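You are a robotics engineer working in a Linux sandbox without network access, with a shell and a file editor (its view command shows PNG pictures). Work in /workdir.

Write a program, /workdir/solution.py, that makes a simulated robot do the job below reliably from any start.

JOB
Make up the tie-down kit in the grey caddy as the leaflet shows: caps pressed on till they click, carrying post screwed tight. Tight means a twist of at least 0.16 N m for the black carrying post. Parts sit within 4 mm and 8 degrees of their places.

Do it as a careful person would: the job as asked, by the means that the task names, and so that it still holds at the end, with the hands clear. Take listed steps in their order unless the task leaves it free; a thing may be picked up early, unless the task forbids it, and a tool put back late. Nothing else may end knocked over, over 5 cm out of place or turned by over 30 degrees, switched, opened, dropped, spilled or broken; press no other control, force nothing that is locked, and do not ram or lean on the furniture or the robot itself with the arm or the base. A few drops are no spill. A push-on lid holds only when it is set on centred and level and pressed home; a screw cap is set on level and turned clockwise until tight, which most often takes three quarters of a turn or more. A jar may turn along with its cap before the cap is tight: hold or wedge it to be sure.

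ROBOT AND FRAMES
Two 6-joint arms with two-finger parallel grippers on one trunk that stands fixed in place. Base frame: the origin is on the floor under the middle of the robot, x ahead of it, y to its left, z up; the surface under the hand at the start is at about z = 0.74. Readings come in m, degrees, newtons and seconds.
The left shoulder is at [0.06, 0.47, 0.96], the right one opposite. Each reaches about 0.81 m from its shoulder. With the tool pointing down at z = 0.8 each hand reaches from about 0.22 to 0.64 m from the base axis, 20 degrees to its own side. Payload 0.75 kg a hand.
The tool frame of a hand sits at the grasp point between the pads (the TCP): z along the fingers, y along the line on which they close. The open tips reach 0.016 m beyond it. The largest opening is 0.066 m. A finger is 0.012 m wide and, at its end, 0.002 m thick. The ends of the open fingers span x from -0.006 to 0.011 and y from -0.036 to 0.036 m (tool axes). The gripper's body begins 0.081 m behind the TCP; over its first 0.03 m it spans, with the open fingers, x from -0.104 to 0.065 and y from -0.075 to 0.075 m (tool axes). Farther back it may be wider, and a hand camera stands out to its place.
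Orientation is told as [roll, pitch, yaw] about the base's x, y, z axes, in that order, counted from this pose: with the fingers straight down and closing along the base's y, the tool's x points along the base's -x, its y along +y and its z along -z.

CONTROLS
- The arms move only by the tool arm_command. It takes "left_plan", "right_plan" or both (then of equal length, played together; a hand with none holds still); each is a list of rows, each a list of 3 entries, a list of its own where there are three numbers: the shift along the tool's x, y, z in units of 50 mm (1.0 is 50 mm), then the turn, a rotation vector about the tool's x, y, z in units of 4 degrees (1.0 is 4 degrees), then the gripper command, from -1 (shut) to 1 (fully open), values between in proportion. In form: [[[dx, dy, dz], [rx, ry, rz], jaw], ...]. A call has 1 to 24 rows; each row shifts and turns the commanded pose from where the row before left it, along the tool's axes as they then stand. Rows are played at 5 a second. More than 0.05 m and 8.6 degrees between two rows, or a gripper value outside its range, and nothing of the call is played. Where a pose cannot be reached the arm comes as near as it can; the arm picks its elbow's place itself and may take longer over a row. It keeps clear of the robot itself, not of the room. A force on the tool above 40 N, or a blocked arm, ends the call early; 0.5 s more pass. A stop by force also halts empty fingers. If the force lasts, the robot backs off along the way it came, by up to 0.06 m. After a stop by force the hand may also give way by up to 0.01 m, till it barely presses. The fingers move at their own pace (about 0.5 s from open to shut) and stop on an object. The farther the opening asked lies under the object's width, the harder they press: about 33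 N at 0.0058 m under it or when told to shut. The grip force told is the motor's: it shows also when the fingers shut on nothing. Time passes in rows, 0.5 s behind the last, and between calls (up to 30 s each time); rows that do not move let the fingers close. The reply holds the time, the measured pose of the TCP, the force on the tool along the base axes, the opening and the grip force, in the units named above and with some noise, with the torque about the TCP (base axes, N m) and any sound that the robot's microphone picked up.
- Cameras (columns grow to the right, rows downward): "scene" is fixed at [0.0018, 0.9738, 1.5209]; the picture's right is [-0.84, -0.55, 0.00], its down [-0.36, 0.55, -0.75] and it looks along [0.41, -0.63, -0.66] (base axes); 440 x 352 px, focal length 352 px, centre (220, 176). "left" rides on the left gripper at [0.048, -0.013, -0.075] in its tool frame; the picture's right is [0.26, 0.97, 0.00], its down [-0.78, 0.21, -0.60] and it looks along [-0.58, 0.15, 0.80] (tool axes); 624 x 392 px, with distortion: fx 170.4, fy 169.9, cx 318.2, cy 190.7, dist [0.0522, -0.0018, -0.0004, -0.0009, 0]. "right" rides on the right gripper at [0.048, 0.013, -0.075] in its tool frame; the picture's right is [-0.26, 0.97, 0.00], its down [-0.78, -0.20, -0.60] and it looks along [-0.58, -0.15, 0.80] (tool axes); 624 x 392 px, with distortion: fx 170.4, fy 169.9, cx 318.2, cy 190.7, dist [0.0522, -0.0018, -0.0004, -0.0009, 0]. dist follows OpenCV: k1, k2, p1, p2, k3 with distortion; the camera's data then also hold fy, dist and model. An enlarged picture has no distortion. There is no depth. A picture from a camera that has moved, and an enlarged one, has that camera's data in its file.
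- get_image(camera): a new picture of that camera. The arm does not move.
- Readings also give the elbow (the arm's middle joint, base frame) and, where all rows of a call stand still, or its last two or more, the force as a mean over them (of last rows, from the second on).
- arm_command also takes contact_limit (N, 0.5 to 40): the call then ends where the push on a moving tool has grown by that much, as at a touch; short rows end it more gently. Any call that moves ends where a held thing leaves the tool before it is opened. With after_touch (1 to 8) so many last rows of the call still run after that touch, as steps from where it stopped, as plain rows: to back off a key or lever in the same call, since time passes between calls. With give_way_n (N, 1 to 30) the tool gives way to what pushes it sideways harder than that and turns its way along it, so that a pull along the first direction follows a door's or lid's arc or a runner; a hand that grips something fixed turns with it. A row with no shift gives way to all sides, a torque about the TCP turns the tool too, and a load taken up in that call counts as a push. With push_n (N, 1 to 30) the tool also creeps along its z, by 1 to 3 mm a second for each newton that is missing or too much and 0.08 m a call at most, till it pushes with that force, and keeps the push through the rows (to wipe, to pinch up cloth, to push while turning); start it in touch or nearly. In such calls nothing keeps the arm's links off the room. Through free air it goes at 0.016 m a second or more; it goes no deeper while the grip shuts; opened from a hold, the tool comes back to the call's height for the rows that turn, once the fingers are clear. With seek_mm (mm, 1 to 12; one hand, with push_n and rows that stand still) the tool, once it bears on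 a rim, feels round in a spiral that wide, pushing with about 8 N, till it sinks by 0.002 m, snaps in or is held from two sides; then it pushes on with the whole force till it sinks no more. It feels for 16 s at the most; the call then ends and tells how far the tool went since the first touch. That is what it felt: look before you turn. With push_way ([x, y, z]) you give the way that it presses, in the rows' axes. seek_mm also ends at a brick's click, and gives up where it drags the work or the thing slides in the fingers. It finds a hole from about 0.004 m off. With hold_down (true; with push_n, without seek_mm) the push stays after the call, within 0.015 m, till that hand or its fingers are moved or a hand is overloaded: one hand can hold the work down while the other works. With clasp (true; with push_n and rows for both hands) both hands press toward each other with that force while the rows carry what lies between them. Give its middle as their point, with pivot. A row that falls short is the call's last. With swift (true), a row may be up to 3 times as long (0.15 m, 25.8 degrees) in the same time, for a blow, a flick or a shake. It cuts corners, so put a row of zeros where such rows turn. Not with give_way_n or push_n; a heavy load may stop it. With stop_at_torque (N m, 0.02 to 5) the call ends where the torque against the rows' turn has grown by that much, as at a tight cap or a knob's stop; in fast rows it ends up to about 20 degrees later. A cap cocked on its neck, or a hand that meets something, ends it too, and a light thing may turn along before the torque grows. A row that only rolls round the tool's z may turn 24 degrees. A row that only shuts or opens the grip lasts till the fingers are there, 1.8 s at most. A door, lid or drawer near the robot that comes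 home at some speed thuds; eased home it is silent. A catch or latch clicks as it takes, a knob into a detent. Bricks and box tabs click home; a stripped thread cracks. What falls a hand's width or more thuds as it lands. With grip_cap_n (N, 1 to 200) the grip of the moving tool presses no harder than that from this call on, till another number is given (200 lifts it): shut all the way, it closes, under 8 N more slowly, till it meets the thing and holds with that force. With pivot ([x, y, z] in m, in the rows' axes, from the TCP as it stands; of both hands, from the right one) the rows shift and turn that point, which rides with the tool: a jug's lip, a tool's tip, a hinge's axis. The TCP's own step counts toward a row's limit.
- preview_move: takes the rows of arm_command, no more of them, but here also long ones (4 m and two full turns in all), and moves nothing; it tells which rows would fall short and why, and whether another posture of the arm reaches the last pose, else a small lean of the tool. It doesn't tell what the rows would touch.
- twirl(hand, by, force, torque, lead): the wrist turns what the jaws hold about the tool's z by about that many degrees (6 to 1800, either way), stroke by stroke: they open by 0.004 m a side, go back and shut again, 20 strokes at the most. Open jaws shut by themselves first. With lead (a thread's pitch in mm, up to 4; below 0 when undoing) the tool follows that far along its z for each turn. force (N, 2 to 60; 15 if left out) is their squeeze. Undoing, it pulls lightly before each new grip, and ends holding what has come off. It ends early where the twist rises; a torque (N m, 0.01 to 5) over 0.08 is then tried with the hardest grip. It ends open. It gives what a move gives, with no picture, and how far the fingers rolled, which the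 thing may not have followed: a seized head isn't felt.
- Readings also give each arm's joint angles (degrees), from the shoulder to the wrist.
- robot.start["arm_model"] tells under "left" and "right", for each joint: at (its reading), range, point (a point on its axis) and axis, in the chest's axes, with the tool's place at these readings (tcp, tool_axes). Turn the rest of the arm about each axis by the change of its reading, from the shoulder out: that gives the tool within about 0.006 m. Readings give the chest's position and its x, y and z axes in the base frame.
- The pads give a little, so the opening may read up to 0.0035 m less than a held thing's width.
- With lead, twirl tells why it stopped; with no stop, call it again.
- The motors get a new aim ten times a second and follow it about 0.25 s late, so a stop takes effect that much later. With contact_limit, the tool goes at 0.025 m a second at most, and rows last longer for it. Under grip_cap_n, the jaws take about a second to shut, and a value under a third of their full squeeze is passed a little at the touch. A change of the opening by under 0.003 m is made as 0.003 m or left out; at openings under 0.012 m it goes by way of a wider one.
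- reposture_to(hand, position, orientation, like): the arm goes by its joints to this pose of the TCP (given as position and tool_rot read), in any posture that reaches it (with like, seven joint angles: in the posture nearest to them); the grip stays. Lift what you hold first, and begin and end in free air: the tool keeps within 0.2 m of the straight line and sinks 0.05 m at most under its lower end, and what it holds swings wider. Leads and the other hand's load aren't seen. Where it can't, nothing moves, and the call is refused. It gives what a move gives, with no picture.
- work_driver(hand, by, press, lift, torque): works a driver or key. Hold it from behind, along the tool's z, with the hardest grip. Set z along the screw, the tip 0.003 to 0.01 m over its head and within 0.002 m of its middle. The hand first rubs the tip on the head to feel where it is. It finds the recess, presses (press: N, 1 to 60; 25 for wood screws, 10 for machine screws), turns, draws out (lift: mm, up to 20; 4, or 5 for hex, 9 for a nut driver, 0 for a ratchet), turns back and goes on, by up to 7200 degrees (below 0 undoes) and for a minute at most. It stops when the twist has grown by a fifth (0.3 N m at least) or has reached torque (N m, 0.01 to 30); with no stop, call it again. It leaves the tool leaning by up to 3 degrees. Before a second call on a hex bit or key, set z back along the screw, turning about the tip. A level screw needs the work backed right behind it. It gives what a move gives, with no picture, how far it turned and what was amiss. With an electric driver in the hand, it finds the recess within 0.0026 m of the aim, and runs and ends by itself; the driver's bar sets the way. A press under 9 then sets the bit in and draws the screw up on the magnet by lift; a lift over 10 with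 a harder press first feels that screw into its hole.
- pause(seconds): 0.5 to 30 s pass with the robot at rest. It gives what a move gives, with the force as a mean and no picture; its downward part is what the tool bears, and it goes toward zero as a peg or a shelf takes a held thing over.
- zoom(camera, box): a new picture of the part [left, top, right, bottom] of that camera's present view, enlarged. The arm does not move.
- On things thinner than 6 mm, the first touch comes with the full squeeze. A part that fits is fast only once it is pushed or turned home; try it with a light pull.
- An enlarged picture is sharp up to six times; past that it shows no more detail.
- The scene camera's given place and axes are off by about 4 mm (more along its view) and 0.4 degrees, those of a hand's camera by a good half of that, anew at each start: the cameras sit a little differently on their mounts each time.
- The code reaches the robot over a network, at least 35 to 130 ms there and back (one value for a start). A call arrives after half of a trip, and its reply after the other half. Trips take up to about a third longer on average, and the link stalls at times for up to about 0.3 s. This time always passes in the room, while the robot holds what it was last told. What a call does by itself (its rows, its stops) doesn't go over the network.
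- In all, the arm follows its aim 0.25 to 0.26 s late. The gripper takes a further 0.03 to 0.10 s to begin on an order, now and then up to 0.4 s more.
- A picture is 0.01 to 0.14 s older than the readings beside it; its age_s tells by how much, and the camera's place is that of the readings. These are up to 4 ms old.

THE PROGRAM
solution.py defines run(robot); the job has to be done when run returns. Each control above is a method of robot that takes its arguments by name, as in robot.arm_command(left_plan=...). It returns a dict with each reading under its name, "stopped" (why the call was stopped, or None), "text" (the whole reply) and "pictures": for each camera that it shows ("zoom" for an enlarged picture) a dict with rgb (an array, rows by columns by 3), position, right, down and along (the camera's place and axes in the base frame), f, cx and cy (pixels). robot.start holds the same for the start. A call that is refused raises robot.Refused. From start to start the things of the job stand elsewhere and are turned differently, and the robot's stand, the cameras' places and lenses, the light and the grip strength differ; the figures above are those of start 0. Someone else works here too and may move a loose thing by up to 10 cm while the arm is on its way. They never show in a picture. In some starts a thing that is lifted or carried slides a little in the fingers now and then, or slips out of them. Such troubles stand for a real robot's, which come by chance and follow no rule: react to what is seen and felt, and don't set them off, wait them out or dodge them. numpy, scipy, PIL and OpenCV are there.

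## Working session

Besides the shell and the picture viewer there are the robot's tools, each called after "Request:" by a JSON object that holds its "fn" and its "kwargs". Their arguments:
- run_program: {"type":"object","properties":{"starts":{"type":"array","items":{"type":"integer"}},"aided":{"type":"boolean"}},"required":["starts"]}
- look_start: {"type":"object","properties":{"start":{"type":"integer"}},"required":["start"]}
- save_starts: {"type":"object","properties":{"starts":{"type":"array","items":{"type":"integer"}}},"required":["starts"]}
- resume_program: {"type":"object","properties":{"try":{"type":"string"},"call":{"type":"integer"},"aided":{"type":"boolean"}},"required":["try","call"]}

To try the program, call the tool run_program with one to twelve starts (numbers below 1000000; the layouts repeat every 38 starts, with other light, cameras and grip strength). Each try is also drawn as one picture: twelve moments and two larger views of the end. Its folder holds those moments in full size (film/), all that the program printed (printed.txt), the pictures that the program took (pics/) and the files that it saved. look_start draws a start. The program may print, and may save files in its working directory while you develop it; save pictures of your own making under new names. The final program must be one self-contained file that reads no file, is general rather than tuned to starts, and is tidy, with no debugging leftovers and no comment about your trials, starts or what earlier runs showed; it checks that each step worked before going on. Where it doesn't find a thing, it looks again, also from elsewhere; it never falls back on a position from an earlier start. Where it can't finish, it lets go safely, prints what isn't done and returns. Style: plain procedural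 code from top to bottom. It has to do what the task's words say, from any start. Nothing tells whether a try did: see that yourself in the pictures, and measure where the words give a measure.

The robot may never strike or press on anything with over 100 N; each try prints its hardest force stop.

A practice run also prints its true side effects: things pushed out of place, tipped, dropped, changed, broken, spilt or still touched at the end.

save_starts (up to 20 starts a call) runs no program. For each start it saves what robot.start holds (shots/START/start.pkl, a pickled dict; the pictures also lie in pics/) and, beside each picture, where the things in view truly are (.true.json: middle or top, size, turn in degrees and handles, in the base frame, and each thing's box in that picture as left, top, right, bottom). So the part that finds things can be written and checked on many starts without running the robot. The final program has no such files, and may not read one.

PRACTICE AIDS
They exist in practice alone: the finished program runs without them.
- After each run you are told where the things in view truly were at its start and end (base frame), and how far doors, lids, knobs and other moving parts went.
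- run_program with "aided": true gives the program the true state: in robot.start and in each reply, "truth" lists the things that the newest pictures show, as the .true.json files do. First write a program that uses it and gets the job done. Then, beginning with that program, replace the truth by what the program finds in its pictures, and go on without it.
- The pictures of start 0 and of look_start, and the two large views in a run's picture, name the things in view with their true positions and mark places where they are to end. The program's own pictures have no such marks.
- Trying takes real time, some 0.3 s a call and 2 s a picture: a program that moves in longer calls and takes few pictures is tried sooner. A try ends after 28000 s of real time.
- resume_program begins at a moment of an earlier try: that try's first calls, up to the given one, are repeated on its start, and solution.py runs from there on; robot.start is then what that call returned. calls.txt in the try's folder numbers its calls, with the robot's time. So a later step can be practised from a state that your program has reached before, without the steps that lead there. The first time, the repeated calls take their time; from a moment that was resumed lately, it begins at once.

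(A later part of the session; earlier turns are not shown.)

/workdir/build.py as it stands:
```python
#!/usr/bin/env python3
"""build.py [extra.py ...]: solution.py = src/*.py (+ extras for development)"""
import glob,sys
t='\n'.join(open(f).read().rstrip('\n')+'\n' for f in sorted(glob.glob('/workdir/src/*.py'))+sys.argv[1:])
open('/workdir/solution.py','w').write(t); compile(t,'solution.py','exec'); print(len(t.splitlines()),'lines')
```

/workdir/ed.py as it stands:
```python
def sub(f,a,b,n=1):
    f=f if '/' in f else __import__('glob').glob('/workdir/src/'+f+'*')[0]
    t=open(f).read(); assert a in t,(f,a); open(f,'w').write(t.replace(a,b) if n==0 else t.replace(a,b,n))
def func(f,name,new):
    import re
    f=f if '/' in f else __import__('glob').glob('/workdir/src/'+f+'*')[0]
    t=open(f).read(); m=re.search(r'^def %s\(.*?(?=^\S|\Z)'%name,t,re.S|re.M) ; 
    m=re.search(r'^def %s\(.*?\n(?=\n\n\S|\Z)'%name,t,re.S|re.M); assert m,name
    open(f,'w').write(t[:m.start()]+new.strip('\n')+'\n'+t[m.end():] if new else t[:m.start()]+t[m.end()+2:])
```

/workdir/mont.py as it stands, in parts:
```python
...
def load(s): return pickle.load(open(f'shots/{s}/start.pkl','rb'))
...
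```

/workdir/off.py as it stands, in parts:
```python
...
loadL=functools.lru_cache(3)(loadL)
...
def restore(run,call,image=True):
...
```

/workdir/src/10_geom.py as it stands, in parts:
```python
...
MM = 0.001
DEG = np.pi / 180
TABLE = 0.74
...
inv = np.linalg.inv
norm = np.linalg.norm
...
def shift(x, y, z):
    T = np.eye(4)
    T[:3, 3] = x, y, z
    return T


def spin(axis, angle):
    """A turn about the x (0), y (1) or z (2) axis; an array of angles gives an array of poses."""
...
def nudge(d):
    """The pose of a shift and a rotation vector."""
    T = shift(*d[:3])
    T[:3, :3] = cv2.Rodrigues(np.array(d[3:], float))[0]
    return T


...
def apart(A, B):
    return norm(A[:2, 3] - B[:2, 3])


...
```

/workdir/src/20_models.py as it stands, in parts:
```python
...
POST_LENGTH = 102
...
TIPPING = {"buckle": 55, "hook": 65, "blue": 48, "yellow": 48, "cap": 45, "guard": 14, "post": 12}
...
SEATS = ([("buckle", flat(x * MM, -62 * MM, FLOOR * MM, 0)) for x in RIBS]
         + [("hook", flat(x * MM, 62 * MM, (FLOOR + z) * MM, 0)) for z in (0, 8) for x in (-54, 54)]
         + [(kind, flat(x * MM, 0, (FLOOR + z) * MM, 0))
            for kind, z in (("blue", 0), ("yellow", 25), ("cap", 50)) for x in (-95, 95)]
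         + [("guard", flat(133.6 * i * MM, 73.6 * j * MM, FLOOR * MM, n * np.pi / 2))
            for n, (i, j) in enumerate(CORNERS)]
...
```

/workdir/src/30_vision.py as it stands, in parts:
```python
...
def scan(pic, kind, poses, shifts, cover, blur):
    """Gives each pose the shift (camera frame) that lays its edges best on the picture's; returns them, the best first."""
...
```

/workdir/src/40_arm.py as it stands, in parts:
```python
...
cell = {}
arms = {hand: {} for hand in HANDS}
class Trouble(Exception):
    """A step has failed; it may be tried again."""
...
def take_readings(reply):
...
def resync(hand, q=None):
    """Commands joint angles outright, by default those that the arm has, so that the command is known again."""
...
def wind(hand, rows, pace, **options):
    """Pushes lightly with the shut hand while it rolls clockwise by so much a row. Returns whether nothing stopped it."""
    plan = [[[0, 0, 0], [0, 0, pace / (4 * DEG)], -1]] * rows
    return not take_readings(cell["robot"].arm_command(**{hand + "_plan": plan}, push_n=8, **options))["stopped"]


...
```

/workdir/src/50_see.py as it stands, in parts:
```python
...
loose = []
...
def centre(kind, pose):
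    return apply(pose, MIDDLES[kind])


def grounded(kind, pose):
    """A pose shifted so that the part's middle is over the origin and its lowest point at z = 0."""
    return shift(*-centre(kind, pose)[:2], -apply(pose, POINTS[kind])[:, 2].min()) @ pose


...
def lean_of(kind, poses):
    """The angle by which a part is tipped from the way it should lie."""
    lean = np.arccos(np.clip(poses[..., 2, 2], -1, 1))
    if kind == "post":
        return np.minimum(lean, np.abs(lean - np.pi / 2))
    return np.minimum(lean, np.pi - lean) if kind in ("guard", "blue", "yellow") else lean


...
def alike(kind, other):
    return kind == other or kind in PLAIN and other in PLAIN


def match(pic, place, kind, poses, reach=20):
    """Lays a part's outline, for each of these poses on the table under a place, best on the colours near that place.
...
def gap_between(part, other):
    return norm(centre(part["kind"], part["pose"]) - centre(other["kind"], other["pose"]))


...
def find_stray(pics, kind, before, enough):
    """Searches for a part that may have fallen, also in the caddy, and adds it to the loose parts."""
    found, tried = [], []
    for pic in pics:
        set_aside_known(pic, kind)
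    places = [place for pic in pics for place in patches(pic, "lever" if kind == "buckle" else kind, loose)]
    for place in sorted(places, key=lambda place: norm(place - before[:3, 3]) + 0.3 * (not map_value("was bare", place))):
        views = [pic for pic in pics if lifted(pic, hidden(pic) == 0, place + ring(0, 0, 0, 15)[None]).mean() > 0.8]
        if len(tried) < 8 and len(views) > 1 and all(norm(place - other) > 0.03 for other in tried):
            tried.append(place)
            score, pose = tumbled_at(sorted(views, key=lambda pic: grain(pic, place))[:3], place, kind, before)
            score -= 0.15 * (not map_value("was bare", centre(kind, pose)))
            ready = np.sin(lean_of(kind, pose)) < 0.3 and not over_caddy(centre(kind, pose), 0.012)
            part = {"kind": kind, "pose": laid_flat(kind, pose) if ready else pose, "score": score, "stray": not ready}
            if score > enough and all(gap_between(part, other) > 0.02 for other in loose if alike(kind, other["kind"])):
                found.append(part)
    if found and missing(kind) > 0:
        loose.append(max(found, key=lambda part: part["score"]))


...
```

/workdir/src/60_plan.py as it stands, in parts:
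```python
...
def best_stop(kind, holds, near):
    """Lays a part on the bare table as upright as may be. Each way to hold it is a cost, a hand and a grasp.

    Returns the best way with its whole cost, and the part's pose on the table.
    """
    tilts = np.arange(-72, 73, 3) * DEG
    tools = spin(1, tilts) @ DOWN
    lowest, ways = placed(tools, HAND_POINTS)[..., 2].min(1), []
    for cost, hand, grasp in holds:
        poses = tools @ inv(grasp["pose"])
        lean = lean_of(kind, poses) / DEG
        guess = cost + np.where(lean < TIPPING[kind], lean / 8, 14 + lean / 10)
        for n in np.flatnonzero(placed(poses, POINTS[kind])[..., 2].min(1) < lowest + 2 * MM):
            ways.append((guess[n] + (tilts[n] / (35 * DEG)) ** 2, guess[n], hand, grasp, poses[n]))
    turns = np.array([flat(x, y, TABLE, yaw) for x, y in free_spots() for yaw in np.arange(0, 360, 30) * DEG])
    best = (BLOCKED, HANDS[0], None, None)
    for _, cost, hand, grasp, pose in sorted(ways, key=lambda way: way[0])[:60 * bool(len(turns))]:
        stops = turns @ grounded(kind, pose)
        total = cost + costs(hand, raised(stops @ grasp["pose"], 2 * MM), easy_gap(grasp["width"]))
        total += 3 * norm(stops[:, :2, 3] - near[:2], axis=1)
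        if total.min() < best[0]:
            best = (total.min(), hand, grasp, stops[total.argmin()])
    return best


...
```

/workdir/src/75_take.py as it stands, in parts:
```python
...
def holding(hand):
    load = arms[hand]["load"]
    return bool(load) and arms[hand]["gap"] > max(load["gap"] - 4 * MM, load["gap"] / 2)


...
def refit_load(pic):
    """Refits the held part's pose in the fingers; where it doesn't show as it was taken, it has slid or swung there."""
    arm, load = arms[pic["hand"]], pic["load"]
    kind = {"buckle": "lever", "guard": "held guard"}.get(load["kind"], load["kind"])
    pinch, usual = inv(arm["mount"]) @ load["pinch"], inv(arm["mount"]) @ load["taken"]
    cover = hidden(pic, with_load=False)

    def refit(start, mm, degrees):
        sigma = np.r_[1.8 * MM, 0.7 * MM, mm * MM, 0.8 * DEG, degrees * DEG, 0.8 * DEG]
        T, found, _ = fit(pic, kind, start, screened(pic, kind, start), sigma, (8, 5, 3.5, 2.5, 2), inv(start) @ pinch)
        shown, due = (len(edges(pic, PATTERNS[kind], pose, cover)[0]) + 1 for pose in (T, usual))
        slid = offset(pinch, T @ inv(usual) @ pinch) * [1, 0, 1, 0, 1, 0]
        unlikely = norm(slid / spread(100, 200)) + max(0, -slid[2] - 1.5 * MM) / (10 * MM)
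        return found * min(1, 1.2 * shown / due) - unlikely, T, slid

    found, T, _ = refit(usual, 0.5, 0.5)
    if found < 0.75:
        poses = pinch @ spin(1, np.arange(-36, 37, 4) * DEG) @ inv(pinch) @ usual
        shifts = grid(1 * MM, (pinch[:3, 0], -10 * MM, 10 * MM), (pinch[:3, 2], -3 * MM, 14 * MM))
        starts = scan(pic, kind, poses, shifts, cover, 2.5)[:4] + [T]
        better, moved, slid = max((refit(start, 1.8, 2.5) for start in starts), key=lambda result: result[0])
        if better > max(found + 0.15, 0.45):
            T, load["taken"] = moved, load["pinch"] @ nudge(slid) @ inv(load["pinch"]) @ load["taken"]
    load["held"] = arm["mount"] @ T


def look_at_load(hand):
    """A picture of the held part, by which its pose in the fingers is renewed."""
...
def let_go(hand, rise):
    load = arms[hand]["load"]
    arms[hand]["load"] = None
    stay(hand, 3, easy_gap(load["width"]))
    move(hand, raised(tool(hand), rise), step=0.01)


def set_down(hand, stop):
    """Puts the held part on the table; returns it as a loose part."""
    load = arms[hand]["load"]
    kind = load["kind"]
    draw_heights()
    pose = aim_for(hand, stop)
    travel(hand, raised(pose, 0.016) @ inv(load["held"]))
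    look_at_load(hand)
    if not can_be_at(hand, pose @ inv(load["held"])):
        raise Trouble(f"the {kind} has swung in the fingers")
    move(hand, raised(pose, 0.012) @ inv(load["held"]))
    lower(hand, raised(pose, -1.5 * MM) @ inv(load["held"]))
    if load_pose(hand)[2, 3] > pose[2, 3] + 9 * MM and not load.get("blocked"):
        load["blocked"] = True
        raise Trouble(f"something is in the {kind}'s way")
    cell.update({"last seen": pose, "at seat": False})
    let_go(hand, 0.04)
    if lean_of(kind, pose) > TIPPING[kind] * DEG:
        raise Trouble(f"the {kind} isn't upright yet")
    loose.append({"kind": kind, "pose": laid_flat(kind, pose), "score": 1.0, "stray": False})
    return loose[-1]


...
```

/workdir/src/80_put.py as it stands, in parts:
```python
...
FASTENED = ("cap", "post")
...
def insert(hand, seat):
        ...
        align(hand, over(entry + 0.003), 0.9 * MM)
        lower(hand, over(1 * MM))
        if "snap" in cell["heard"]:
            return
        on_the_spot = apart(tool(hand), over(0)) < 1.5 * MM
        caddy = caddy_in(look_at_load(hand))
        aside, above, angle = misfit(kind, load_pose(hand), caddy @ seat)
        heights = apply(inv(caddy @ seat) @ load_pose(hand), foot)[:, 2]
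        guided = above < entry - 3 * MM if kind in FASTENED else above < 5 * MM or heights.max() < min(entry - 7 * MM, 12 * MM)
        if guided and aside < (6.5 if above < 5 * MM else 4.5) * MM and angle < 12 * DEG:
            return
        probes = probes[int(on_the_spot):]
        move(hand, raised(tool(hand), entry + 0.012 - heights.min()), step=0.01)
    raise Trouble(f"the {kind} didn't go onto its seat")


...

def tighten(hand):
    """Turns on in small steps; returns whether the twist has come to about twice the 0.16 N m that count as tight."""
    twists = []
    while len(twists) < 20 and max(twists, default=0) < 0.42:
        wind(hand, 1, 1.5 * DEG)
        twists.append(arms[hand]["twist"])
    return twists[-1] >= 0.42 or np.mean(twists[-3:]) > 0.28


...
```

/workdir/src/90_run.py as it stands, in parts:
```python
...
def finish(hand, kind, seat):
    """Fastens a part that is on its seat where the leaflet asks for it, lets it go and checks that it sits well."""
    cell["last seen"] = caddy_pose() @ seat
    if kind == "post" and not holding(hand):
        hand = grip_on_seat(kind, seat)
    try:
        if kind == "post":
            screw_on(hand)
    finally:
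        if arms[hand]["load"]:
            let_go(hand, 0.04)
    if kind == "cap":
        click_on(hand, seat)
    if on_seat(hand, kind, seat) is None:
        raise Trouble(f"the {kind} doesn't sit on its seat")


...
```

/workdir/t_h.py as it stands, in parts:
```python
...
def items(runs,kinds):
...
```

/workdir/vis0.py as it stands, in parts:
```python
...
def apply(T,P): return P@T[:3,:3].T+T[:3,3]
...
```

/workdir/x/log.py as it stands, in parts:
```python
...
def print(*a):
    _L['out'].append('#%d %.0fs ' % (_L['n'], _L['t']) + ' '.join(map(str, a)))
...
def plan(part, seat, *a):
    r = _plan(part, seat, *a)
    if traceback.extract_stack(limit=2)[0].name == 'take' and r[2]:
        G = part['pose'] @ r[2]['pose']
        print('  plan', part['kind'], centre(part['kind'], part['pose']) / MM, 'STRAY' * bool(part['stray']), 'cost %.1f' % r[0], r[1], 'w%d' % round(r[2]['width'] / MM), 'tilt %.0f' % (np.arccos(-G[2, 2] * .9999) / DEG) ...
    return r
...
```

```bash
cd /workdir; cat var/s.py | head -50; cat off.py; cat x/log.py
```

```text
_s=open('src/75_take.py').read(); _s=_s[_s.index('def refit_load'):_s.index('def look_at_load')]
exec(_s.replace("[:4] + [T]","[:4] + scan(pic, kind, poses, shifts / 4, cover, 2.5)[:3] + [T]"))
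exec(open('/workdir/vl.py').read().split("if __name__")[0])
import copy,functools,time
loadL=functools.lru_cache(3)(loadL)
NAME={'hook':'hook','blue strap':'blue','yellow':'yellow','cap':'cap','guard':'guard','buckle':'buckle','post':'post','caddy':'caddy'}
def restore(run,call,image=True):
    L=loadL(run); call=min(L['pics'],key=lambda c:abs(c-call)); P=copy.deepcopy(L['pics'][call]); h=P['hand']
    if 'given mount' not in arms['left']: setup(0)
    cell.update(state=P['state'],covariance=P['cov'].astype(float),bare=L['bare'].copy(),table=L['table'],heard='',misses=[],fallen=set()); cell['was bare']=L['bare'].copy(); cell['bin']=L['bin'] if 'bin' in L else L['table']*0
    for k,hh in enumerate(HANDS):
        last=([P]+[p for p in L['pics'].values() if p['hand']==hh])[-1]
        arms[hh].update(errors=cell['state'][15*k:15*k+15],mat=last['mat'],mount=last['mount'],load=None,q=last['q'])
    arms[h].update(q=P['q'],gap=P['gap'],load=P['load']); loose[:]=P['loose']; doubtful[:]=P.get('doubtful',[]); seated[:]=P['seated']
    if not image: return P
    p=picof(run,L,call); p.update(hand=h,q=P['q'],gap=P['gap'],load=P['load'],P=P,call=call)
    return p
def truths(p):
    return [([v for k,v in NAME.items() if k in t['name']][0],np.array(t['centre']),t['yaw'],t['tilt']) for t in (p.get('truth') or []) if any(k in t['name'] for k in NAME)]
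def calls_by(run,name): return [c for c,P in loadL(run)['pics'].items() if name in P['by']]

# ======================== development harness
import pickle, traceback, builtins, time as _time
np.set_printoptions(precision=1, suppress=True, linewidth=200)
_L = dict(calls=[], fits=[], lag=[], n=0, npic=0, t=0, truth=[], out=[])
def print(*a):
    _L['out'].append('#%d %.0fs ' % (_L['n'], _L['t']) + ' '.join(map(str, a)))
class _Rec:
    def __init__(s, r): s.r = r; s.start = r.start; s.Refused = r.Refused
    def __getattr__(s, name):
        def f(**k):
            r = getattr(s.r, name)(**k); _L['n'] += 1; _L['t'] = r.get('t', _L['t'])
            if name != 'zoom': _L['last'] = r
            if 'truth' in r: _L['truth'] = r['truth']
            for p in r['pictures'].values(): p['call'] = _L['n']; p['truth'] = r.get('truth')
            _L['calls'].append((name, k, dict(r, pictures={c: {a: b for a, b in p.items() if a != 'rgb'} for c, p in r['pictures'].items()})))
            extra = [x for x in r if not x.startswith(('left', 'right', 'chest')) and x not in ('t', 'text', 'stopped', 'pictures', 'truth')]
            extra = [x for x in extra if x != 'stops so far']
            if name not in ('zoom', 'preview_move') and (extra or r['stopped']): 'force on the tool changed' in str(r['stopped']) and not r.get('heard') or print('   !', name, {x[:60]: str(r[x])[:150] for x in extra if x != 'stops so far'} or '', r['stopped'] if not extra else '')
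            return r
        return f
_fit = fit
def fit(pic, kind, T, cover, sigma, *a, **k):
    res = _fit(pic, kind, T, cover, sigma, *a, **k)
    shape = k.get('pattern') or PATTERNS[kind]
    _L['fits'].append(dict(call=pic.get('call'), kind=kind, T0=T, T=res[0], found=float(res[1]), info=res[2], hand=pic['hand'], q=pic['q'], gap=pic['gap'], C=camera(pic),
                           mount=arms[pic['hand']]['mount'], u=edges(pic, shape, res[0], cover)[1].astype(np.float32), truth=pic.get('truth'), by=traceback.extract_stack(limit=2)[0].name, sigma=sigma, args=a, cover=cv2.imencode('.png', cover)[1]))
    return res
_follow = follow
def follow(hand, path, *a, **k):
    q0 = arms[hand]['q']; r = _follow(hand, path, *a, **k)
    _L['lag'].append(dict(h=hand, call=_L['n'], q0=q0, before=path[-2] if len(path) > 1 else q0, goal=path[-1], q=arms[hand]['q'], aim=arms[hand]['aim'], F=_L['last'][hand + '_force'], opt=k, load=bool(arms[hand]['load']), by=traceback.extract_stack(limit=3)[0].name))
    return r
_plan = plan
def plan(part, seat, *a):
    r = _plan(part, seat, *a)
    if traceback.extract_stack(limit=2)[0].name == 'take' and r[2]:
        G = part['pose'] @ r[2]['pose']
        print('  plan', part['kind'], centre(part['kind'], part['pose']) / MM, 'STRAY' * bool(part['stray']), 'cost %.1f' % r[0], r[1], 'w%d' % round(r[2]['width'] / MM), 'tilt %.0f' % (np.arccos(-G[2, 2] * .9999) / DEG), 'stop', None if r[3] is None else r[3][:2, 3] / MM)
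    return r
_survey = survey
def survey():
    r = _survey()
    print('survey', cell['state'][30:] / [MM, MM, DEG], ' '.join('%s(%.0f,%.0f|%.2f)' % (p['kind'], *centre(p['kind'], p['pose'])[:2] / MM, p['score']) for p in sorted(loose, key=lambda p: p['kind'])), '??', ' '.join('%s(%.0f,%.0f|%.2f)' % (p['kind'], *centre(p['kind'], p['pose'])[:2] / MM, p['score']) for p in doubtful))
    cv2.imwrite('map%d.png' % _L['n'], (cell['bare'] * 120 + cell['table'] * 100).astype(np.uint8))
    for h in HANDS: print('  ', h, arms[h]['errors'] / np.r_[MM, MM, MM, [DEG] * 6, spread(1, 1)], (arms[h]['mount'] - arms[h]['given mount'])[:3, 3] / MM)
    return r
_ta = tumbled_at
def tumbled_at(pics, place, kind, before):
    s, P = _ta(pics, place, kind, before); c = centre(kind, P)
    tr = [(t['centre'], t['yaw'], t['tilt']) for p in pics[:1] for t in p.get('truth') or [] if kind in t['name'] and norm(np.array(t['centre']) - c) < .04]
    print('  stray?', kind, '%.2f' % s, c / MM, 'lean %.0f' % (np.arccos(P[2, 2] * .9999) / DEG), 'in' if over_caddy(c) else 'out', tr[:1])
    return s, P
_lal = look_at_load
def look_at_load(hand, *a):
    h0 = arms[hand]['load']['held']; n = len(_L['fits']); pic = _lal(hand, *a); P = shift(*PINCH)
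    d = offset(P, arms[hand]['load']['held'] @ inv(h0) @ P) / spread(1, 1); f = [round(x['found'], 2) for x in _L['fits'][n:]]
    _L.setdefault('held', []).append((_L['n'], arms[hand]['load']['kind'], d, f))
    if norm(d[:3]) > 2.5 or norm(d[3:]) > 4 or max(f) < .5: print('   held moved', d, f)
    return pic
import copy
_look = look
def look(hand, point=None, zoom=1.0):
    pic = _look(hand, point, zoom); a = arms[hand]
    _L.setdefault('pics', {})[_L['n']] = copy.deepcopy(dict(hand=hand, q=pic['q'], gap=pic['gap'], load=pic['load'], mount=a['mount'], mat=a.get('mat'), state=cell['state'], cov=cell['covariance'].astype(np.float32), point=point, zoom=zoom,
        seated=seated, loose=loose, doubtful=doubtful, last=cell.get('last seen'), by=[f.name for f in traceback.extract_stack(limit=4)[:3]], part=_L.get('part')))
    return pic
_inspect = inspect
def inspect(hand, part):
    _L['part'] = copy.deepcopy(part); r = _inspect(hand, part); _L['part'] = None; return r
_run = run
def run(robot):
    t0 = _time.time(); robot = _Rec(robot)
    try: globals().get('trial', _run)(robot)
    except Exception: print(traceback.format_exc())
    _L.update(final=_L['truth'], nseated=len(seated), caddy=caddy_pose(), bare=cell.get('bare'), table=cell.get('table'), bin=cell.get('bin'))
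    open('out.txt', 'w').write('\n'.join(_L['out']))
    pickle.dump(_L, open('L.pkl', 'wb'))
    builtins.print('seated', len(seated), 'real s', round(_time.time() - t0), (_L['out'] or [''])[-1][-60:].replace('\n', ' '))
_misfit = misfit
def misfit(kind, pose, seat):
    aside, above, angle = _misfit(kind, pose, seat)
    if traceback.extract_stack(limit=2)[0].name == 'insert':
        print(f"{kind}: {aside / MM:.1f} mm aside, {above / MM:.1f} mm above, {angle / DEG:.1f} degrees off its seat")
    else:
        found = max(f['found'] for f in _L['fits'][{'post': -3, 'buckle': -2}.get(kind, -1):])
        print(f"   let go: found {found:.2f} {aside / MM:.1f} mm aside, {above / MM:.1f} mm above, {angle / DEG:.1f} degrees")
    return aside, above, angle
```

```bash
cd /workdir; cp -r src src_bak10; cat > e1.py <<'EOF'
from ed import *
sub('75','''        starts = scan(pic, kind, poses, shifts, cover, 2.5)[:4] + [T]
        better, moved, slid = max((refit(start, 1.8, 2.5) for start in starts), key=lambda result: result[0])
        if better > max(found + 0.15, 0.45):
            T, load["taken"] = moved, load["pinch"] @ nudge(slid) @ inv(load["pinch"]) @ load["taken"]
    load["held"] = arm["mount"] @ T
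''','''        starts = scan(pic, kind, poses, shifts, cover, 2.5)[:4] + [T]
        if load["kind"] == "guard":
            starts += scan(pic, kind, poses, shifts / 4, cover, 2.5)[:3]
        better, moved, slid = max((refit(start, 1.8, 2.5) for start in starts), key=lambda result: result[0])
        if better > max(found + 0.15, 0.45):
            found, T, load["taken"] = better, moved, load["pinch"] @ nudge(slid) @ inv(load["pinch"]) @ load["taken"]
    load.update(held=arm["mount"] @ T, sure=found > 0.6)
''')
sub('80','''        guided = above < entry - 3 * MM if kind in FASTENED else above < 5 * MM or heights.max() < min(entry - 7 * MM, 12 * MM)
''','''        partly = load["sure"] and heights.max() < min(entry - 7 * MM, 12 * MM)
        guided = above < entry - 3 * MM if kind in FASTENED else above < 5 * MM or partly
''')
sub('50','''            if score > enough and all(gap_between(part, other) > 0.02 for other in loose if alike(kind, other["kind"])):
''','''            needed = max(0.45, enough - 0.13 * (norm(centre(kind, pose) - centre(kind, before)) < 0.035))
            if score > needed and all(gap_between(part, other) > 0.02 for other in loose if alike(kind, other["kind"])):
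''')
sub('75','''    cell.update({"last seen": pose, "at seat": False})
''','''    cell.update({"last seen": pose, "at seat": False})
    cell["misses"] = [part for part in cell["misses"] if apart(part["pose"], pose) > 0.05]
''')
EOF
PYTHONPATH=. python3 e1.py; sed -n '/^def centre/,/^def set_aside_known/p' src/50_see.py; grep -n "TIPPING\|RESTS\|MIDDLES\|FLIPS" src/20_models.py; grep -n -A3 '"guard"' src/20_models.py | head -60; grep -n -A3 "^def apart" src/10_geom.py
```

```text
def centre(kind, pose):
    return apply(pose, MIDDLES[kind])


def grounded(kind, pose):
    """A pose shifted so that the part's middle is over the origin and its lowest point at z = 0."""
    return shift(*-centre(kind, pose)[:2], -apply(pose, POINTS[kind])[:, 2].min()) @ pose


@cache
def lying(kind):
    """The poses in which a part may stand ready on a floor."""
    return [grounded(kind, spin(2, yaw * DEG) @ rest) for rest in RESTS[kind]
            for yaw in range(0, 180 if kind == "buckle" else 360, 360 if kind in ROUND + ("post",) and rest[2, 2] > 0.9 else 10)]


@cache
def tumbled(kind):
    """Poses turned every way, about 15 degrees apart; guards and coils are the same upside down."""
    return [grounded(kind, spin(2, yaw * DEG) @ spin(0, lean * DEG) @ spin(2, 2 * np.pi * way / ways))
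            for lean in range(0, 91 if kind in ("guard", "blue", "yellow") else 181, 15) for yaw in range(0, 360, 15)
            for ways in [1 if kind in ROUND + ("post",) else round(23 * np.sin(lean * DEG)) + 1] for way in range(ways)]


def lean_of(kind, poses):
    """The angle by which a part is tipped from the way it should lie."""
    lean = np.arccos(np.clip(poses[..., 2, 2], -1, 1))
    if kind == "post":
        return np.minimum(lean, np.abs(lean - np.pi / 2))
    return np.minimum(lean, np.pi - lean) if kind in ("guard", "blue", "yellow") else lean


def set_aside_known(pic, stray=None):
102:MIDDLES = {kind: (points.min(0) + points.max(0)) / 2 for kind, points in POINTS.items()}
121:RESTS = {kind: [np.eye(4)] for kind in SOLIDS}
122:RESTS["post"].append(LYING_POST)
125:FLIPS = {kind: shift(0, 0, 2 * MIDDLES[kind][2]) @ spin(1, np.pi) for kind in ("buckle", "hook", "cap")}
126:TIPPING = {"buckle": 55, "hook": 65, "blue": 48, "yellow": 48, "cap": 45, "guard": 14, "post": 12}
95:    "guard": [np.vstack([prism(rect(0, 19, 44.3, 21, 2)), GUARD_TOPS[0]]), np.vstack([prism(rect(19, 0, 44.3, 2, 21)), GUARD_TOPS[1]])],
96-    "guard top": [prism(top, 44.6) for top in GUARD_TOPS],
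97-    "post": [lathe([(0, 17.6), (5.2, 17.6)]), lathe([(5, 8.2), (75, 8)], 20), lathe([(75, 8), (81.5, 12.3)], 20),
98-             lathe([(81, 15), (83, 19.8), (98, 19.8), (POST_LENGTH, 15.8)], 8, np.pi / 8)],
--
112:PATTERNS["guard"] = [], marks(0.6, strokes=guard_strokes(held=False))
113-PATTERNS["held guard"] = [], marks(0.6, strokes=guard_strokes(held=True))
114-PATTERNS["finger"] = finger_solids(OPEN)[:2], marks(1)
115-PATTERNS["blue"] = PATTERNS["yellow"] = COIL, marks(
--
124:PLAIN = ("buckle", "guard", "post")
125-FLIPS = {kind: shift(0, 0, 2 * MIDDLES[kind][2]) @ spin(1, np.pi) for kind in ("buckle", "hook", "cap")}
126:TIPPING = {"buckle": 55, "hook": 65, "blue": 48, "yellow": 48, "cap": 45, "guard": 14, "post": 12}
127-
128-# The leaflet's steps: each part and its place in the caddy's frame.
129-SEATS = ([("buckle", flat(x * MM, -62 * MM, FLOOR * MM, 0)) for x in RIBS]
--
133:         + [("guard", flat(133.6 * i * MM, 73.6 * j * MM, FLOOR * MM, n * np.pi / 2))
134-            for n, (i, j) in enumerate(CORNERS)]
135-         + [("post", flat(0, 0, 14.5 * MM, 0))])
136-
79:def apart(A, B):
80-    return norm(A[:2, 3] - B[:2, 3])
81-
82-
```

```bash
cd /workdir; grep -n "" runs/035_start214/out.txt | sed -n '/#66[0-9] /,$p' | cut -c1-190 | awk 'NR<=200' | grep -v "let go" | head -120
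```

```text
(no output)
```

```bash
cd /workdir; python3 - <<'EOF'
import re
for l in open('runs/035_start214/out.txt'):
    m=re.match(r'#(\d+)',l)
    if m and int(m.group(1))>=1000 and int(m.group(1))<1500: print(l.rstrip()[:170])
EOF
```

```text
#1019 1618s survey [483.1 162.8  86.3] post(289,-237|0.69) ?? buckle(181,424|0.56)
#1019 1618s    left [-0.6  1.2  2.3  0.1  0.   0.4  0.3 -2.1 -0.3 -0.9  0.2  0.3  0.1  0.2  0. ] [ 3.9 -2.7 -2.1]
#1019 1618s    right [ 0.5 -1.2 -2.2 -0.7 -0.7  0.2  3.1 -2.2  2.6 -0.4 -0.2  0.7 -0.1  0.1  0.1] [ 2.1  0.3 -3.2]
#1019 1618s   stray? guard 0.45 [421.7 263.9 763.4] lean 90 in [([0.422, 0.258, 0.758], -165.0, 78)]
#1019 1618s   stray? guard 0.52 [426.4 258.9 781.8] lean 30 in [([0.422, 0.258, 0.758], -165.0, 78)]
#1019 1618s   stray? guard 0.40 [435.9 271.9 750.8] lean 90 in [([0.422, 0.258, 0.758], -165.0, 78)]
#1019 1618s   stray? guard 0.40 [465.1 265.6 778. ] lean 30 in []
#1019 1618s   stray? guard -0.34 [448.  371.8 742.8] lean 90 out []
#1019 1618s   stray? guard -0.13 [541.  291.5 750.8] lean 90 in []
#1019 1618s   stray? guard -0.14 [408.8 132.3 750.8] lean 90 in []
#1019 1618s   stray? guard -0.06 [530.   61.9 757.7] lean 90 in []
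#1019 1618s   plan guard [426.4 258.9 781.8] STRAY cost 3.9 left w9 tilt 20 stop [304.1 251. ]
#1024 1656s   plan guard [420.3 254.2 781.8] STRAY cost 3.9 left w9 tilt 20 stop [304.1 251. ]
#1031 1666s the grip missed the guard
#1046 1686s   stray? guard 0.59 [430.1 257.8 772.3] lean 30 in [([0.423, 0.261, 0.759], -165.0, 84)]
#1046 1686s   stray? guard 0.13 [442.6 316.9 766.8] lean 45 in [([0.413, 0.299, 0.77], -96.0, 0)]
#1046 1686s   stray? guard 0.07 [493.4 295.8 775.7] lean 45 in []
#1046 1686s   plan guard [430.1 257.8 772.3] STRAY cost 4.3 left w10 tilt 1 stop [305.  249.4]
#1050 1715s   plan guard [422.1 261.6 772.3] STRAY cost 4.8 left w10 tilt 10 stop [304.8 249.7]
#1055 1723s the grip missed the guard
#1070 1745s   stray? guard 0.48 [429.9 269.9 757.7] lean 90 in [([0.423, 0.261, 0.759], -165.0, 84)]
#1070 1745s   stray? guard 0.24 [425.3 310.6 781.8] lean 30 in [([0.413, 0.3, 0.77], -94.0, 0)]
#1157 1863s survey [483.  162.9  86.3] post(289,-237|0.69) ?? buckle(181,425|0.55)
#1157 1863s    left [-0.6  1.1  2.4  0.1  0.   0.5  0.3 -2.1 -0.3 -0.9  0.1  0.3  0.   0.1  0. ] [ 3.9 -2.7 -2.1]
#1157 1863s    right [ 0.5 -1.1 -2.3 -0.7 -0.7  0.3  3.1 -2.3  2.6 -0.5 -0.1  0.6 -0.1  0.1  0.1] [ 2.1  0.3 -3.2]
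#1157 1863s   stray? guard 0.23 [416.5 271.3 771.1] lean 75 in [([0.423, 0.261, 0.759], -165.0, 84)]
#1157 1863s   stray? guard 0.34 [470.7 265.6 778. ] lean 30 in []
#1157 1863s   stray? guard -0.33 [438.8 372.6 742.8] lean 90 out []
#1157 1863s   stray? guard -0.22 [434.2  17.8 765.9] lean 90 in []
#1157 1863s   stray? guard -0.13 [ 306.9 -124.6  821.8] lean 1 out []
#1157 1863s   stray? guard 0.33 [156.1 586.7 776.5] lean 90 out []
#1157 1863s   stray? guard -0.31 [752.3 -69.8 783.1] lean 90 out []
#1157 1863s   stray? guard 0.22 [839.2 437.6 773.2] lean 90 out []
#1157 1863s no guard is in sight
#1172 1915s   stray? guard 0.51 [427.4 270.8 750.8] lean 90 in [([0.423, 0.261, 0.759], -165.0, 84)]
#1172 1915s   stray? guard 0.18 [438.4 319.9 776.2] lean 15 in [([0.413, 0.3, 0.77], -94.0, 0)]
#1259 2032s survey [483.1 162.7  86.3] post(290,-237|0.71) ??
#1259 2032s    left [-0.6  1.   2.4  0.1 -0.   0.5  0.3 -2.1 -0.3 -1.   0.1  0.3  0.   0.1  0. ] [ 3.9 -2.7 -2.1]
#1259 2032s    right [ 0.5 -1.1 -2.5 -0.7 -0.7  0.3  3.1 -2.3  2.6 -0.5 -0.1  0.5 -0.1  0.1  0.1] [ 2.1  0.3 -3.2]
#1259 2032s   stray? guard 0.46 [426.7 268.8 757.7] lean 90 in [([0.423, 0.261, 0.759], -165.0, 84)]
#1259 2032s   stray? guard 0.33 [467.7 266.8 781.8] lean 30 in []
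#1259 2032s   stray? guard 0.07 [493.4 297.8 771.2] lean 15 in []
#1259 2032s   stray? guard -0.38 [447.  374.4 742.8] lean 90 out []
#1259 2032s   stray? guard -0.09 [409.5 131.1 750.8] lean 90 in []
#1259 2032s   stray? guard -0.28 [438.3  15.  769.3] lean 90 in []
#1259 2032s   stray? guard -0.34 [378.5 -72.2 742.8] lean 90 out []
#1259 2032s   stray? guard -0.09 [177.  530.6 802.3] lean 1 out []
#1259 2032s   plan guard [426.7 268.8 757.7] STRAY cost 28.8 left w50 tilt 20 stop [321.7 253.2]
#1264 2072s   plan guard [426.2 264.1 757.7] STRAY cost 28.8 left w50 tilt 20 stop [321.7 253.2]
#1274 2087s    held moved [ 0.6 -0.5  0.3 -0.1  0.   0.2] [0.18, 0.14, 0.16, 0.14, 0.16, 0.16]
#1278 2094s the guard isn't upright yet
#1293 2113s   stray? guard 0.84 [298.5 256.7 742.8] lean 90 out [([0.293, 0.255, 0.744], 89.0, 90)]
#1293 2113s   plan guard [298.5 256.7 742.8] STRAY cost 25.1 left w48 tilt 1 stop [319.5 259.2]
#1297 2127s   plan guard [298.5 256.7 742.8] STRAY cost 25.1 left w48 tilt 1 stop [319.5 259.2]
#1312 2147s the guard isn't upright yet
#1327 2167s   stray? guard 0.83 [301.7 250.1 742.8] lean 90 out [([0.296, 0.247, 0.744], 120.0, 90)]
#1327 2167s   stray? guard -0.07 [464.6 279.6 750.8] lean 90 in []
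#1327 2167s   stray? guard 0.26 [418.3   4.7 742.8] lean 90 out []
#1327 2167s   stray? guard -0.11 [ 993.4 -203.   769.7] lean 90 out []
#1327 2167s   plan guard [301.7 250.1 742.8] STRAY cost 25.1 left w48 tilt 1 stop [319.5 291.2]
#1331 2198s   plan guard [300.6 249.  742.8] STRAY cost 25.1 left w48 tilt 1 stop [319.5 291.2]
#1347 2219s the guard isn't upright yet
#1362 2236s   stray? guard 0.84 [300.7 282.7 742.8] lean 90 out [([0.296, 0.279, 0.744], 120.0, 90)]
#1362 2236s   stray? guard 0.06 [453.3 276.1 794.7] lean 30 in []
#1362 2236s   stray? guard -0.20 [474.3  86.  757.4] lean 75 in []
#1362 2236s   plan guard [300.7 282.7 742.8] STRAY cost 25.0 left w48 tilt 1 stop [319.5 291.2]
#1366 2262s   plan guard [300.8 280.4 742.8] STRAY cost 25.0 left w48 tilt 1 stop [319.5 291.2]
#1382 2283s the guard isn't upright yet
#1397 2300s   stray? guard 0.82 [300.2 282.8 742.8] lean 90 out [([0.295, 0.28, 0.744], 120.0, 90)]
#1397 2300s   stray? guard -0.21 [472.2 280.4 785.3] lean 45 in []
#1397 2300s   stray? guard -0.22 [475.7  84.4 750.8] lean 90 in []
#1397 2300s   plan guard [300.2 282.8 742.8] STRAY cost 25.0 left w48 tilt 1 stop [319.5 291.2]
#1401 2325s   plan guard [300.2 282.8 742.8] STRAY cost 25.0 left w48 tilt 1 stop [319.5 291.2]
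#1411 2337s    held moved [-2.7  0.4 -0.1 -0.1 -0.   0.2] [1.0]
#1417 2346s the guard isn't upright yet
#1432 2364s   stray? guard 0.79 [299.2 282.6 761. ] lean 90 out [([0.295, 0.279, 0.744], 120.0, 90)]
#1432 2364s   stray? guard 0.06 [454.4 275.2 793.4] lean 30 in []
#1432 2364s   plan guard [299.2 282.6 761. ] STRAY cost 4.4 left w7 tilt 35 stop [300.  280.4]
#1436 2383s   plan guard [303.3 278.1 761. ] STRAY cost 4.4 left w7 tilt 35 stop [296.  200.4]
#1443 2393s the grip missed the guard
#1458 2411s   stray? guard 0.81 [303.8 284.  761. ] lean 90 out [([0.299, 0.281, 0.744], 120.0, 90)]
#1458 2411s   plan guard [303.8 284.  761. ] STRAY cost 4.4 left w7 tilt 35 stop [300.  280.4]
#1462 2426s   plan guard [307.9 279.6 761. ] STRAY cost 4.4 left w7 tilt 35 stop [296.  200.4]
#1470 2438s the grip missed the guard
#1485 2458s   stray? guard 0.83 [309.3 284.7 742.8] lean 90 out [([0.304, 0.282, 0.744], 120.0, 90)]
#1485 2458s   stray? guard -0.05 [467.3 317.8 750.8] lean 90 in []
#1485 2458s   stray? guard -0.25 [512.1  65.8 757.4] lean 75 in []
#1485 2458s   plan guard [753.4 530.8 762.5]  cost 6.2 left w4 tilt 35 stop [288.   0.]
#1489 2486s the guard isn't where it was
```

```bash
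cd /workdir; cat > e1.py <<'EOF'
from ed import *
sub('60','''        guess = cost + np.where(lean < TIPPING[kind], lean / 8, 14 + lean / 10)
''','''        ridge_up = (kind == "guard") * np.clip(poses[:, 2, :2].sum(1) + 0.7, 0, None)
        guess = cost + np.where(lean < TIPPING[kind], lean / 8, 14 + lean / 10 + 7 * ridge_up)
''')
sub('60','''    """Lays a part on the bare table as upright as may be. Each way to hold it is a cost, a hand and a grasp.

    Returns the best way with its whole cost, and the part's pose on the table.
''','''    """Lays a part on the bare table as upright as may be, or else a guard at least with its ridge down.

    Each way to hold it is a cost, a hand and a grasp. Returns the best with its whole cost, and the part's pose on the table.
''')
EOF
PYTHONPATH=. python3 e1.py; cat > t89.py <<'EOF'
exec(open('/workdir/off.py').read())
for run,call in [('035_start214',1297),('035_start214',1331),('035_start214',1264)]:
    P=restore(run,call,False)
    part=P['part'] or [p for p in loose if p['kind']=='guard'][0]
    loose[:]=[p for p in loose if p['kind']!='guard']+[part]
    cell['heights']=None
    c,h,g,stop=plan(part,SEATS[len(seated)][1])
    G=part['pose']@g['pose']; H=stop@g['pose']
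    print(call,'cost %.1f'%c,h,'w',g['width'],'r before %.2f'%(part['pose'][2,:2].sum()*.707),'after %.2f'%(stop[2,:2].sum()*.707),'tilts',np.arccos(-G[2,2])/DEG,np.arccos(-H[2,2])/DEG, stop[:3,3])
    # then from wall-down
    for yaw in (0,90,200):
        pose=shift(*stop[:2,3],TABLE)@grounded('guard',spin(2,yaw*DEG)@spin(0,-np.pi/2))
        q=dict(part,pose=pose); loose[-1]=q
        c,h,g,stop2=plan(q,SEATS[len(seated)][1])
        print('    wall down r %.2f'%(pose[2,:2].sum()*.707),'cost %.1f'%c,h,g['width'],'lean %.0f'%(lean_of('guard',stop2)/DEG))
EOF
(ulimit -v 3000000; timeout 550 python3 t89.py)
```

```text
1297 cost 33.7 left w 0.048 r before 1.00 after -0.19 tilts 56.000000000000014 44.99999999999998 [0.32 0.35 0.77]
    wall down r -0.71 cost 3.9 left 0.007000000000000001 lean 0
    wall down r -0.71 cost 4.4 left 0.007000000000000001 lean 2
    wall down r -0.71 cost 4.4 left 0.007000000000000001 lean 1
1331 cost 34.5 left w 0.048 r before 1.00 after 0.02 tilts 34.999999999999986 54.00000000000002 [0.42 0.44 0.77]
    wall down r -0.71 cost 3.7 left 0.007000000000000001 lean 0
    wall down r -0.71 cost 3.8 left 0.007000000000000001 lean 0
    wall down r -0.71 cost 4.0 left 0.007000000000000001 lean 1
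1264 cost 38.5 left w 0.051000000000000004 r before 0.97 after -0.05 tilts 19.999999999999993 59.99999999999999 [0.3  0.39 0.79]
    wall down r -0.71 cost 3.9 left 0.007000000000000001 lean 1
    wall down r -0.71 cost 3.9 left 0.007000000000000001 lean 2
    wall down r -0.71 cost 4.7 left 0.007000000000000001 lean 1
```

```bash
cd /workdir; python3 - <<'EOF'
import re
for l in open('runs/035_start209/out.txt'):
    m=re.match(r'#(\d+)',l)
    if m and int(m.group(1))>=735 : print(l.rstrip()[:170])
EOF
grep -h "^#.* post: " runs/03[45]_*/out.txt | cut -c1-80 | head -40; cat cc.py
```

```text
#745 1162s   plan post [276. -44. 791.]  cost 0.0 left w40 tilt 1 stop None
#751 1174s   plan post [274.2 -42.7 791. ]  cost 0.0 left w40 tilt 1 stop None
#760 1188s    held moved [ 3.3 -0.4 10.1  2.3 21.1  0.3] [0.1, 0.85, 0.86, 0.85, 0.55, 0.12]
#770 1197s post: 0.6 mm aside, 3.5 mm above, 0.2 degrees off its seat
#771 1198s    ! arm_command {'stopped in row 3 (left hand)': 'the torque grew by the amount asked; the commanded pose is now the measured one'}
#792 1217s    ! arm_command {'stopped in row 15 (left hand)': 'the held thing left the tool; the commanded pose is now the measured one'}
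#821 1252s the post didn't get tight
#855 1298s    let go: found 0.77 0.7 mm aside, 3.6 mm above, 0.2 degrees
#859 1302s    let go: found 0.69 0.4 mm aside, 6.0 mm above, 0.2 degrees
#906 1451s    ! arm_command {'stopped in row 13 (left hand)': 'the torque grew by the amount asked; the commanded pose is now the measured one'}
#922 1465s    let go: found 0.90 1.0 mm aside, 0.5 mm above, 0.6 degrees
#925 1473s The kit is made up.
#922 1402s post: 0.6 mm aside, 4.6 mm above, 0.3 degrees off its seat
#811 1244s post: 0.5 mm aside, 3.9 mm above, 0.1 degrees off its seat
#1004 1429s post: 0.4 mm aside, 4.8 mm above, 0.1 degrees off its seat
#850 1275s post: 0.7 mm aside, 4.6 mm above, 0.1 degrees off its seat
#957 1596s post: 0.5 mm aside, 4.5 mm above, 0.2 degrees off its seat
#1021 1605s post: 0.7 mm aside, 4.8 mm above, 0.2 degrees off its seat
#743 1107s post: 0.6 mm aside, 4.0 mm above, 0.0 degrees off its seat
#803 1258s post: 0.8 mm aside, 4.7 mm above, 0.2 degrees off its seat
#1071 1615s post: 0.3 mm aside, 4.7 mm above, 0.3 degrees off its seat
#781 1288s post: 0.3 mm aside, 5.1 mm above, 0.1 degrees off its seat
#750 1260s post: 0.4 mm aside, 4.0 mm above, 0.1 degrees off its seat
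#807 1273s post: 0.4 mm aside, 4.3 mm above, 0.1 degrees off its seat
#854 1337s post: 0.4 mm aside, 4.5 mm above, 0.2 degrees off its seat
#770 1197s post: 0.6 mm aside, 3.5 mm above, 0.2 degrees off its seat
#790 1197s post: 0.6 mm aside, 4.8 mm above, 0.3 degrees off its seat
#902 1464s post: 0.4 mm aside, 5.3 mm above, 0.2 degrees off its seat
#750 1187s post: 0.1 mm aside, 4.3 mm above, 0.3 degrees off its seat
#775 1207s post: 0.7 mm aside, 4.6 mm above, 0.2 degrees off its seat
# cc.py run lo hi : the calls with readings
import sys,pickle,numpy as np
np.set_printoptions(precision=1,suppress=True,linewidth=200)
L=pickle.load(open('runs/%s/L.pkl'%sys.argv[1],'rb')); G={g['call']:g for g in L['lag']}
for n in range(int(sys.argv[2]),int(sys.argv[3])+1):
    name,k,r=L['calls'][n-1]
    if name=='zoom': print(n,'zoom',k['camera']); continue
    h=k.get('hand') or ('left' if 'left_plan' in k else 'right')
    print(n,name[:5],h,len(k.get(h+'_plan',[])),G[n]['by'] if n in G else '',np.array(r[h+'_position'])*1000,np.array(r[h+'_tool_rot']),'F',np.array(r[h+'_force']),'gap %.1f'%(r[h+'_finger_gap']*1000),(r['stopped'] or '')[:40], (G[n]['q']-G[n]['goal'])*57.3 if n in G else '')
```

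```bash
cd /workdir; cat > t90.py <<'EOF'
exec(open('/workdir/off.py').read())
import glob,os
np.set_printoptions(precision=1,suppress=True)
for d in sorted(glob.glob('runs/03[45]_*')):
    run=os.path.basename(d); L=loadL(run)
    cs=[c for c,P in L['pics'].items() if P['load'] and P['load']['kind']=='post' and 'insert' in P['by']]
    if not cs: continue
    held=L['pics'][cs[-1]]['load']['held']
    e=apply(held,np.array([[0,0,0],[0,0,0.09]]))/MM
    print(run,e[0],e[1])
EOF
(ulimit -v 3000000; timeout 550 python3 t90.py)
```

```text
034_start192 [ -0.   -0.8 100. ] [ 0.2 -0.2 10. ]
034_start195 [  0.5   0.9 100.5] [ 0.9 -0.3 10.5]
034_start196 [ 0.4  0.  99.6] [ 0.4 -0.3  9.6]
034_start197 [  1.1  -0.1 100.4] [ 1.5 -0.2 10.4]
034_start199 [ -0.1   0.3 100.3] [ 0.4 -0.3 10.3]
034_start200 [-0.9 -0.5 98.8] [-0.3 -0.2  8.8]
034_start201 [ -0.4   0.6 100.1] [ 0.1 -0.1 10.1]
034_start203 [-0.  -0.5 99.2] [ 0.5 -0.2  9.2]
034_start205 [-0.5  1.2 97.1] [ 0.7 -0.2  7.1]
035_start198 [-0.5  0.8 98.5] [ 0.3 -0.2  8.5]
035_start206 [  1.   -0.2 102.6] [ 1.  -0.2 12.6]
035_start207 [  0.5   0.4 100.5] [ 0.9 -0.3 10.5]
035_start208 [  0.3  -0.3 100. ] [ 1.  -0.3 10. ]
035_start209 [ 33.   -0.2 105.3] [ 2.3 -0.3 20.6]
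035_start210 [ 0.2 -0.5 97.3] [ 0.5 -0.3  7.3]
035_start211 [ -0.6  -0.5 100.1] [-0.5 -0.3 10.1]
035_start212 [  0.8   0.1 100.7] [ 1.  -0.2 10.7]
035_start213 [-0.1  0.5 99.5] [ 0.1 -0.2  9.5]
```

```bash
cd /workdir; cat > e1.py <<'EOF'
from ed import *
sub('90','''    if kind == "post" and not holding(hand):
''','''    if kind == "post" and holding(hand) and askew(hand):
        let_go(hand, 0.04)
    if kind == "post" and not holding(hand):
''')
sub('80','''def tighten(hand):''','''def askew(hand):
    """Whether the held post has slid or swung off the axis about which the hand rolls."""
    ends = apply(arms[hand]["load"]["held"], np.array([[0, 0, 0], [0, 0, POST_LENGTH * MM]]))
    return norm(ends[:, :2], axis=1).max() > 5 * MM


def tighten(hand):''')
sub('40','''    return not take_readings(cell["robot"].arm_command(**{hand + "_plan": plan}, push_n=8, **options))["stopped"]
''','''    stopped = take_readings(cell["robot"].arm_command(**{hand + "_plan": plan}, push_n=8, **options))["stopped"]
    if stopped and "left the tool" in stopped:
        resync(hand)
        raise Trouble(f"the {hand} arm was {stopped}")
    return not stopped
''')
EOF
PYTHONPATH=. python3 e1.py; grep -n POST_LENGTH src/20_models.py | head -2; python3 build.py x/log.py
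```

```text
73:POST_LENGTH = 102
98:             lathe([(81, 15), (83, 19.8), (98, 19.8), (POST_LENGTH, 15.8)], 8, np.pi / 8)],
2285 lines
```

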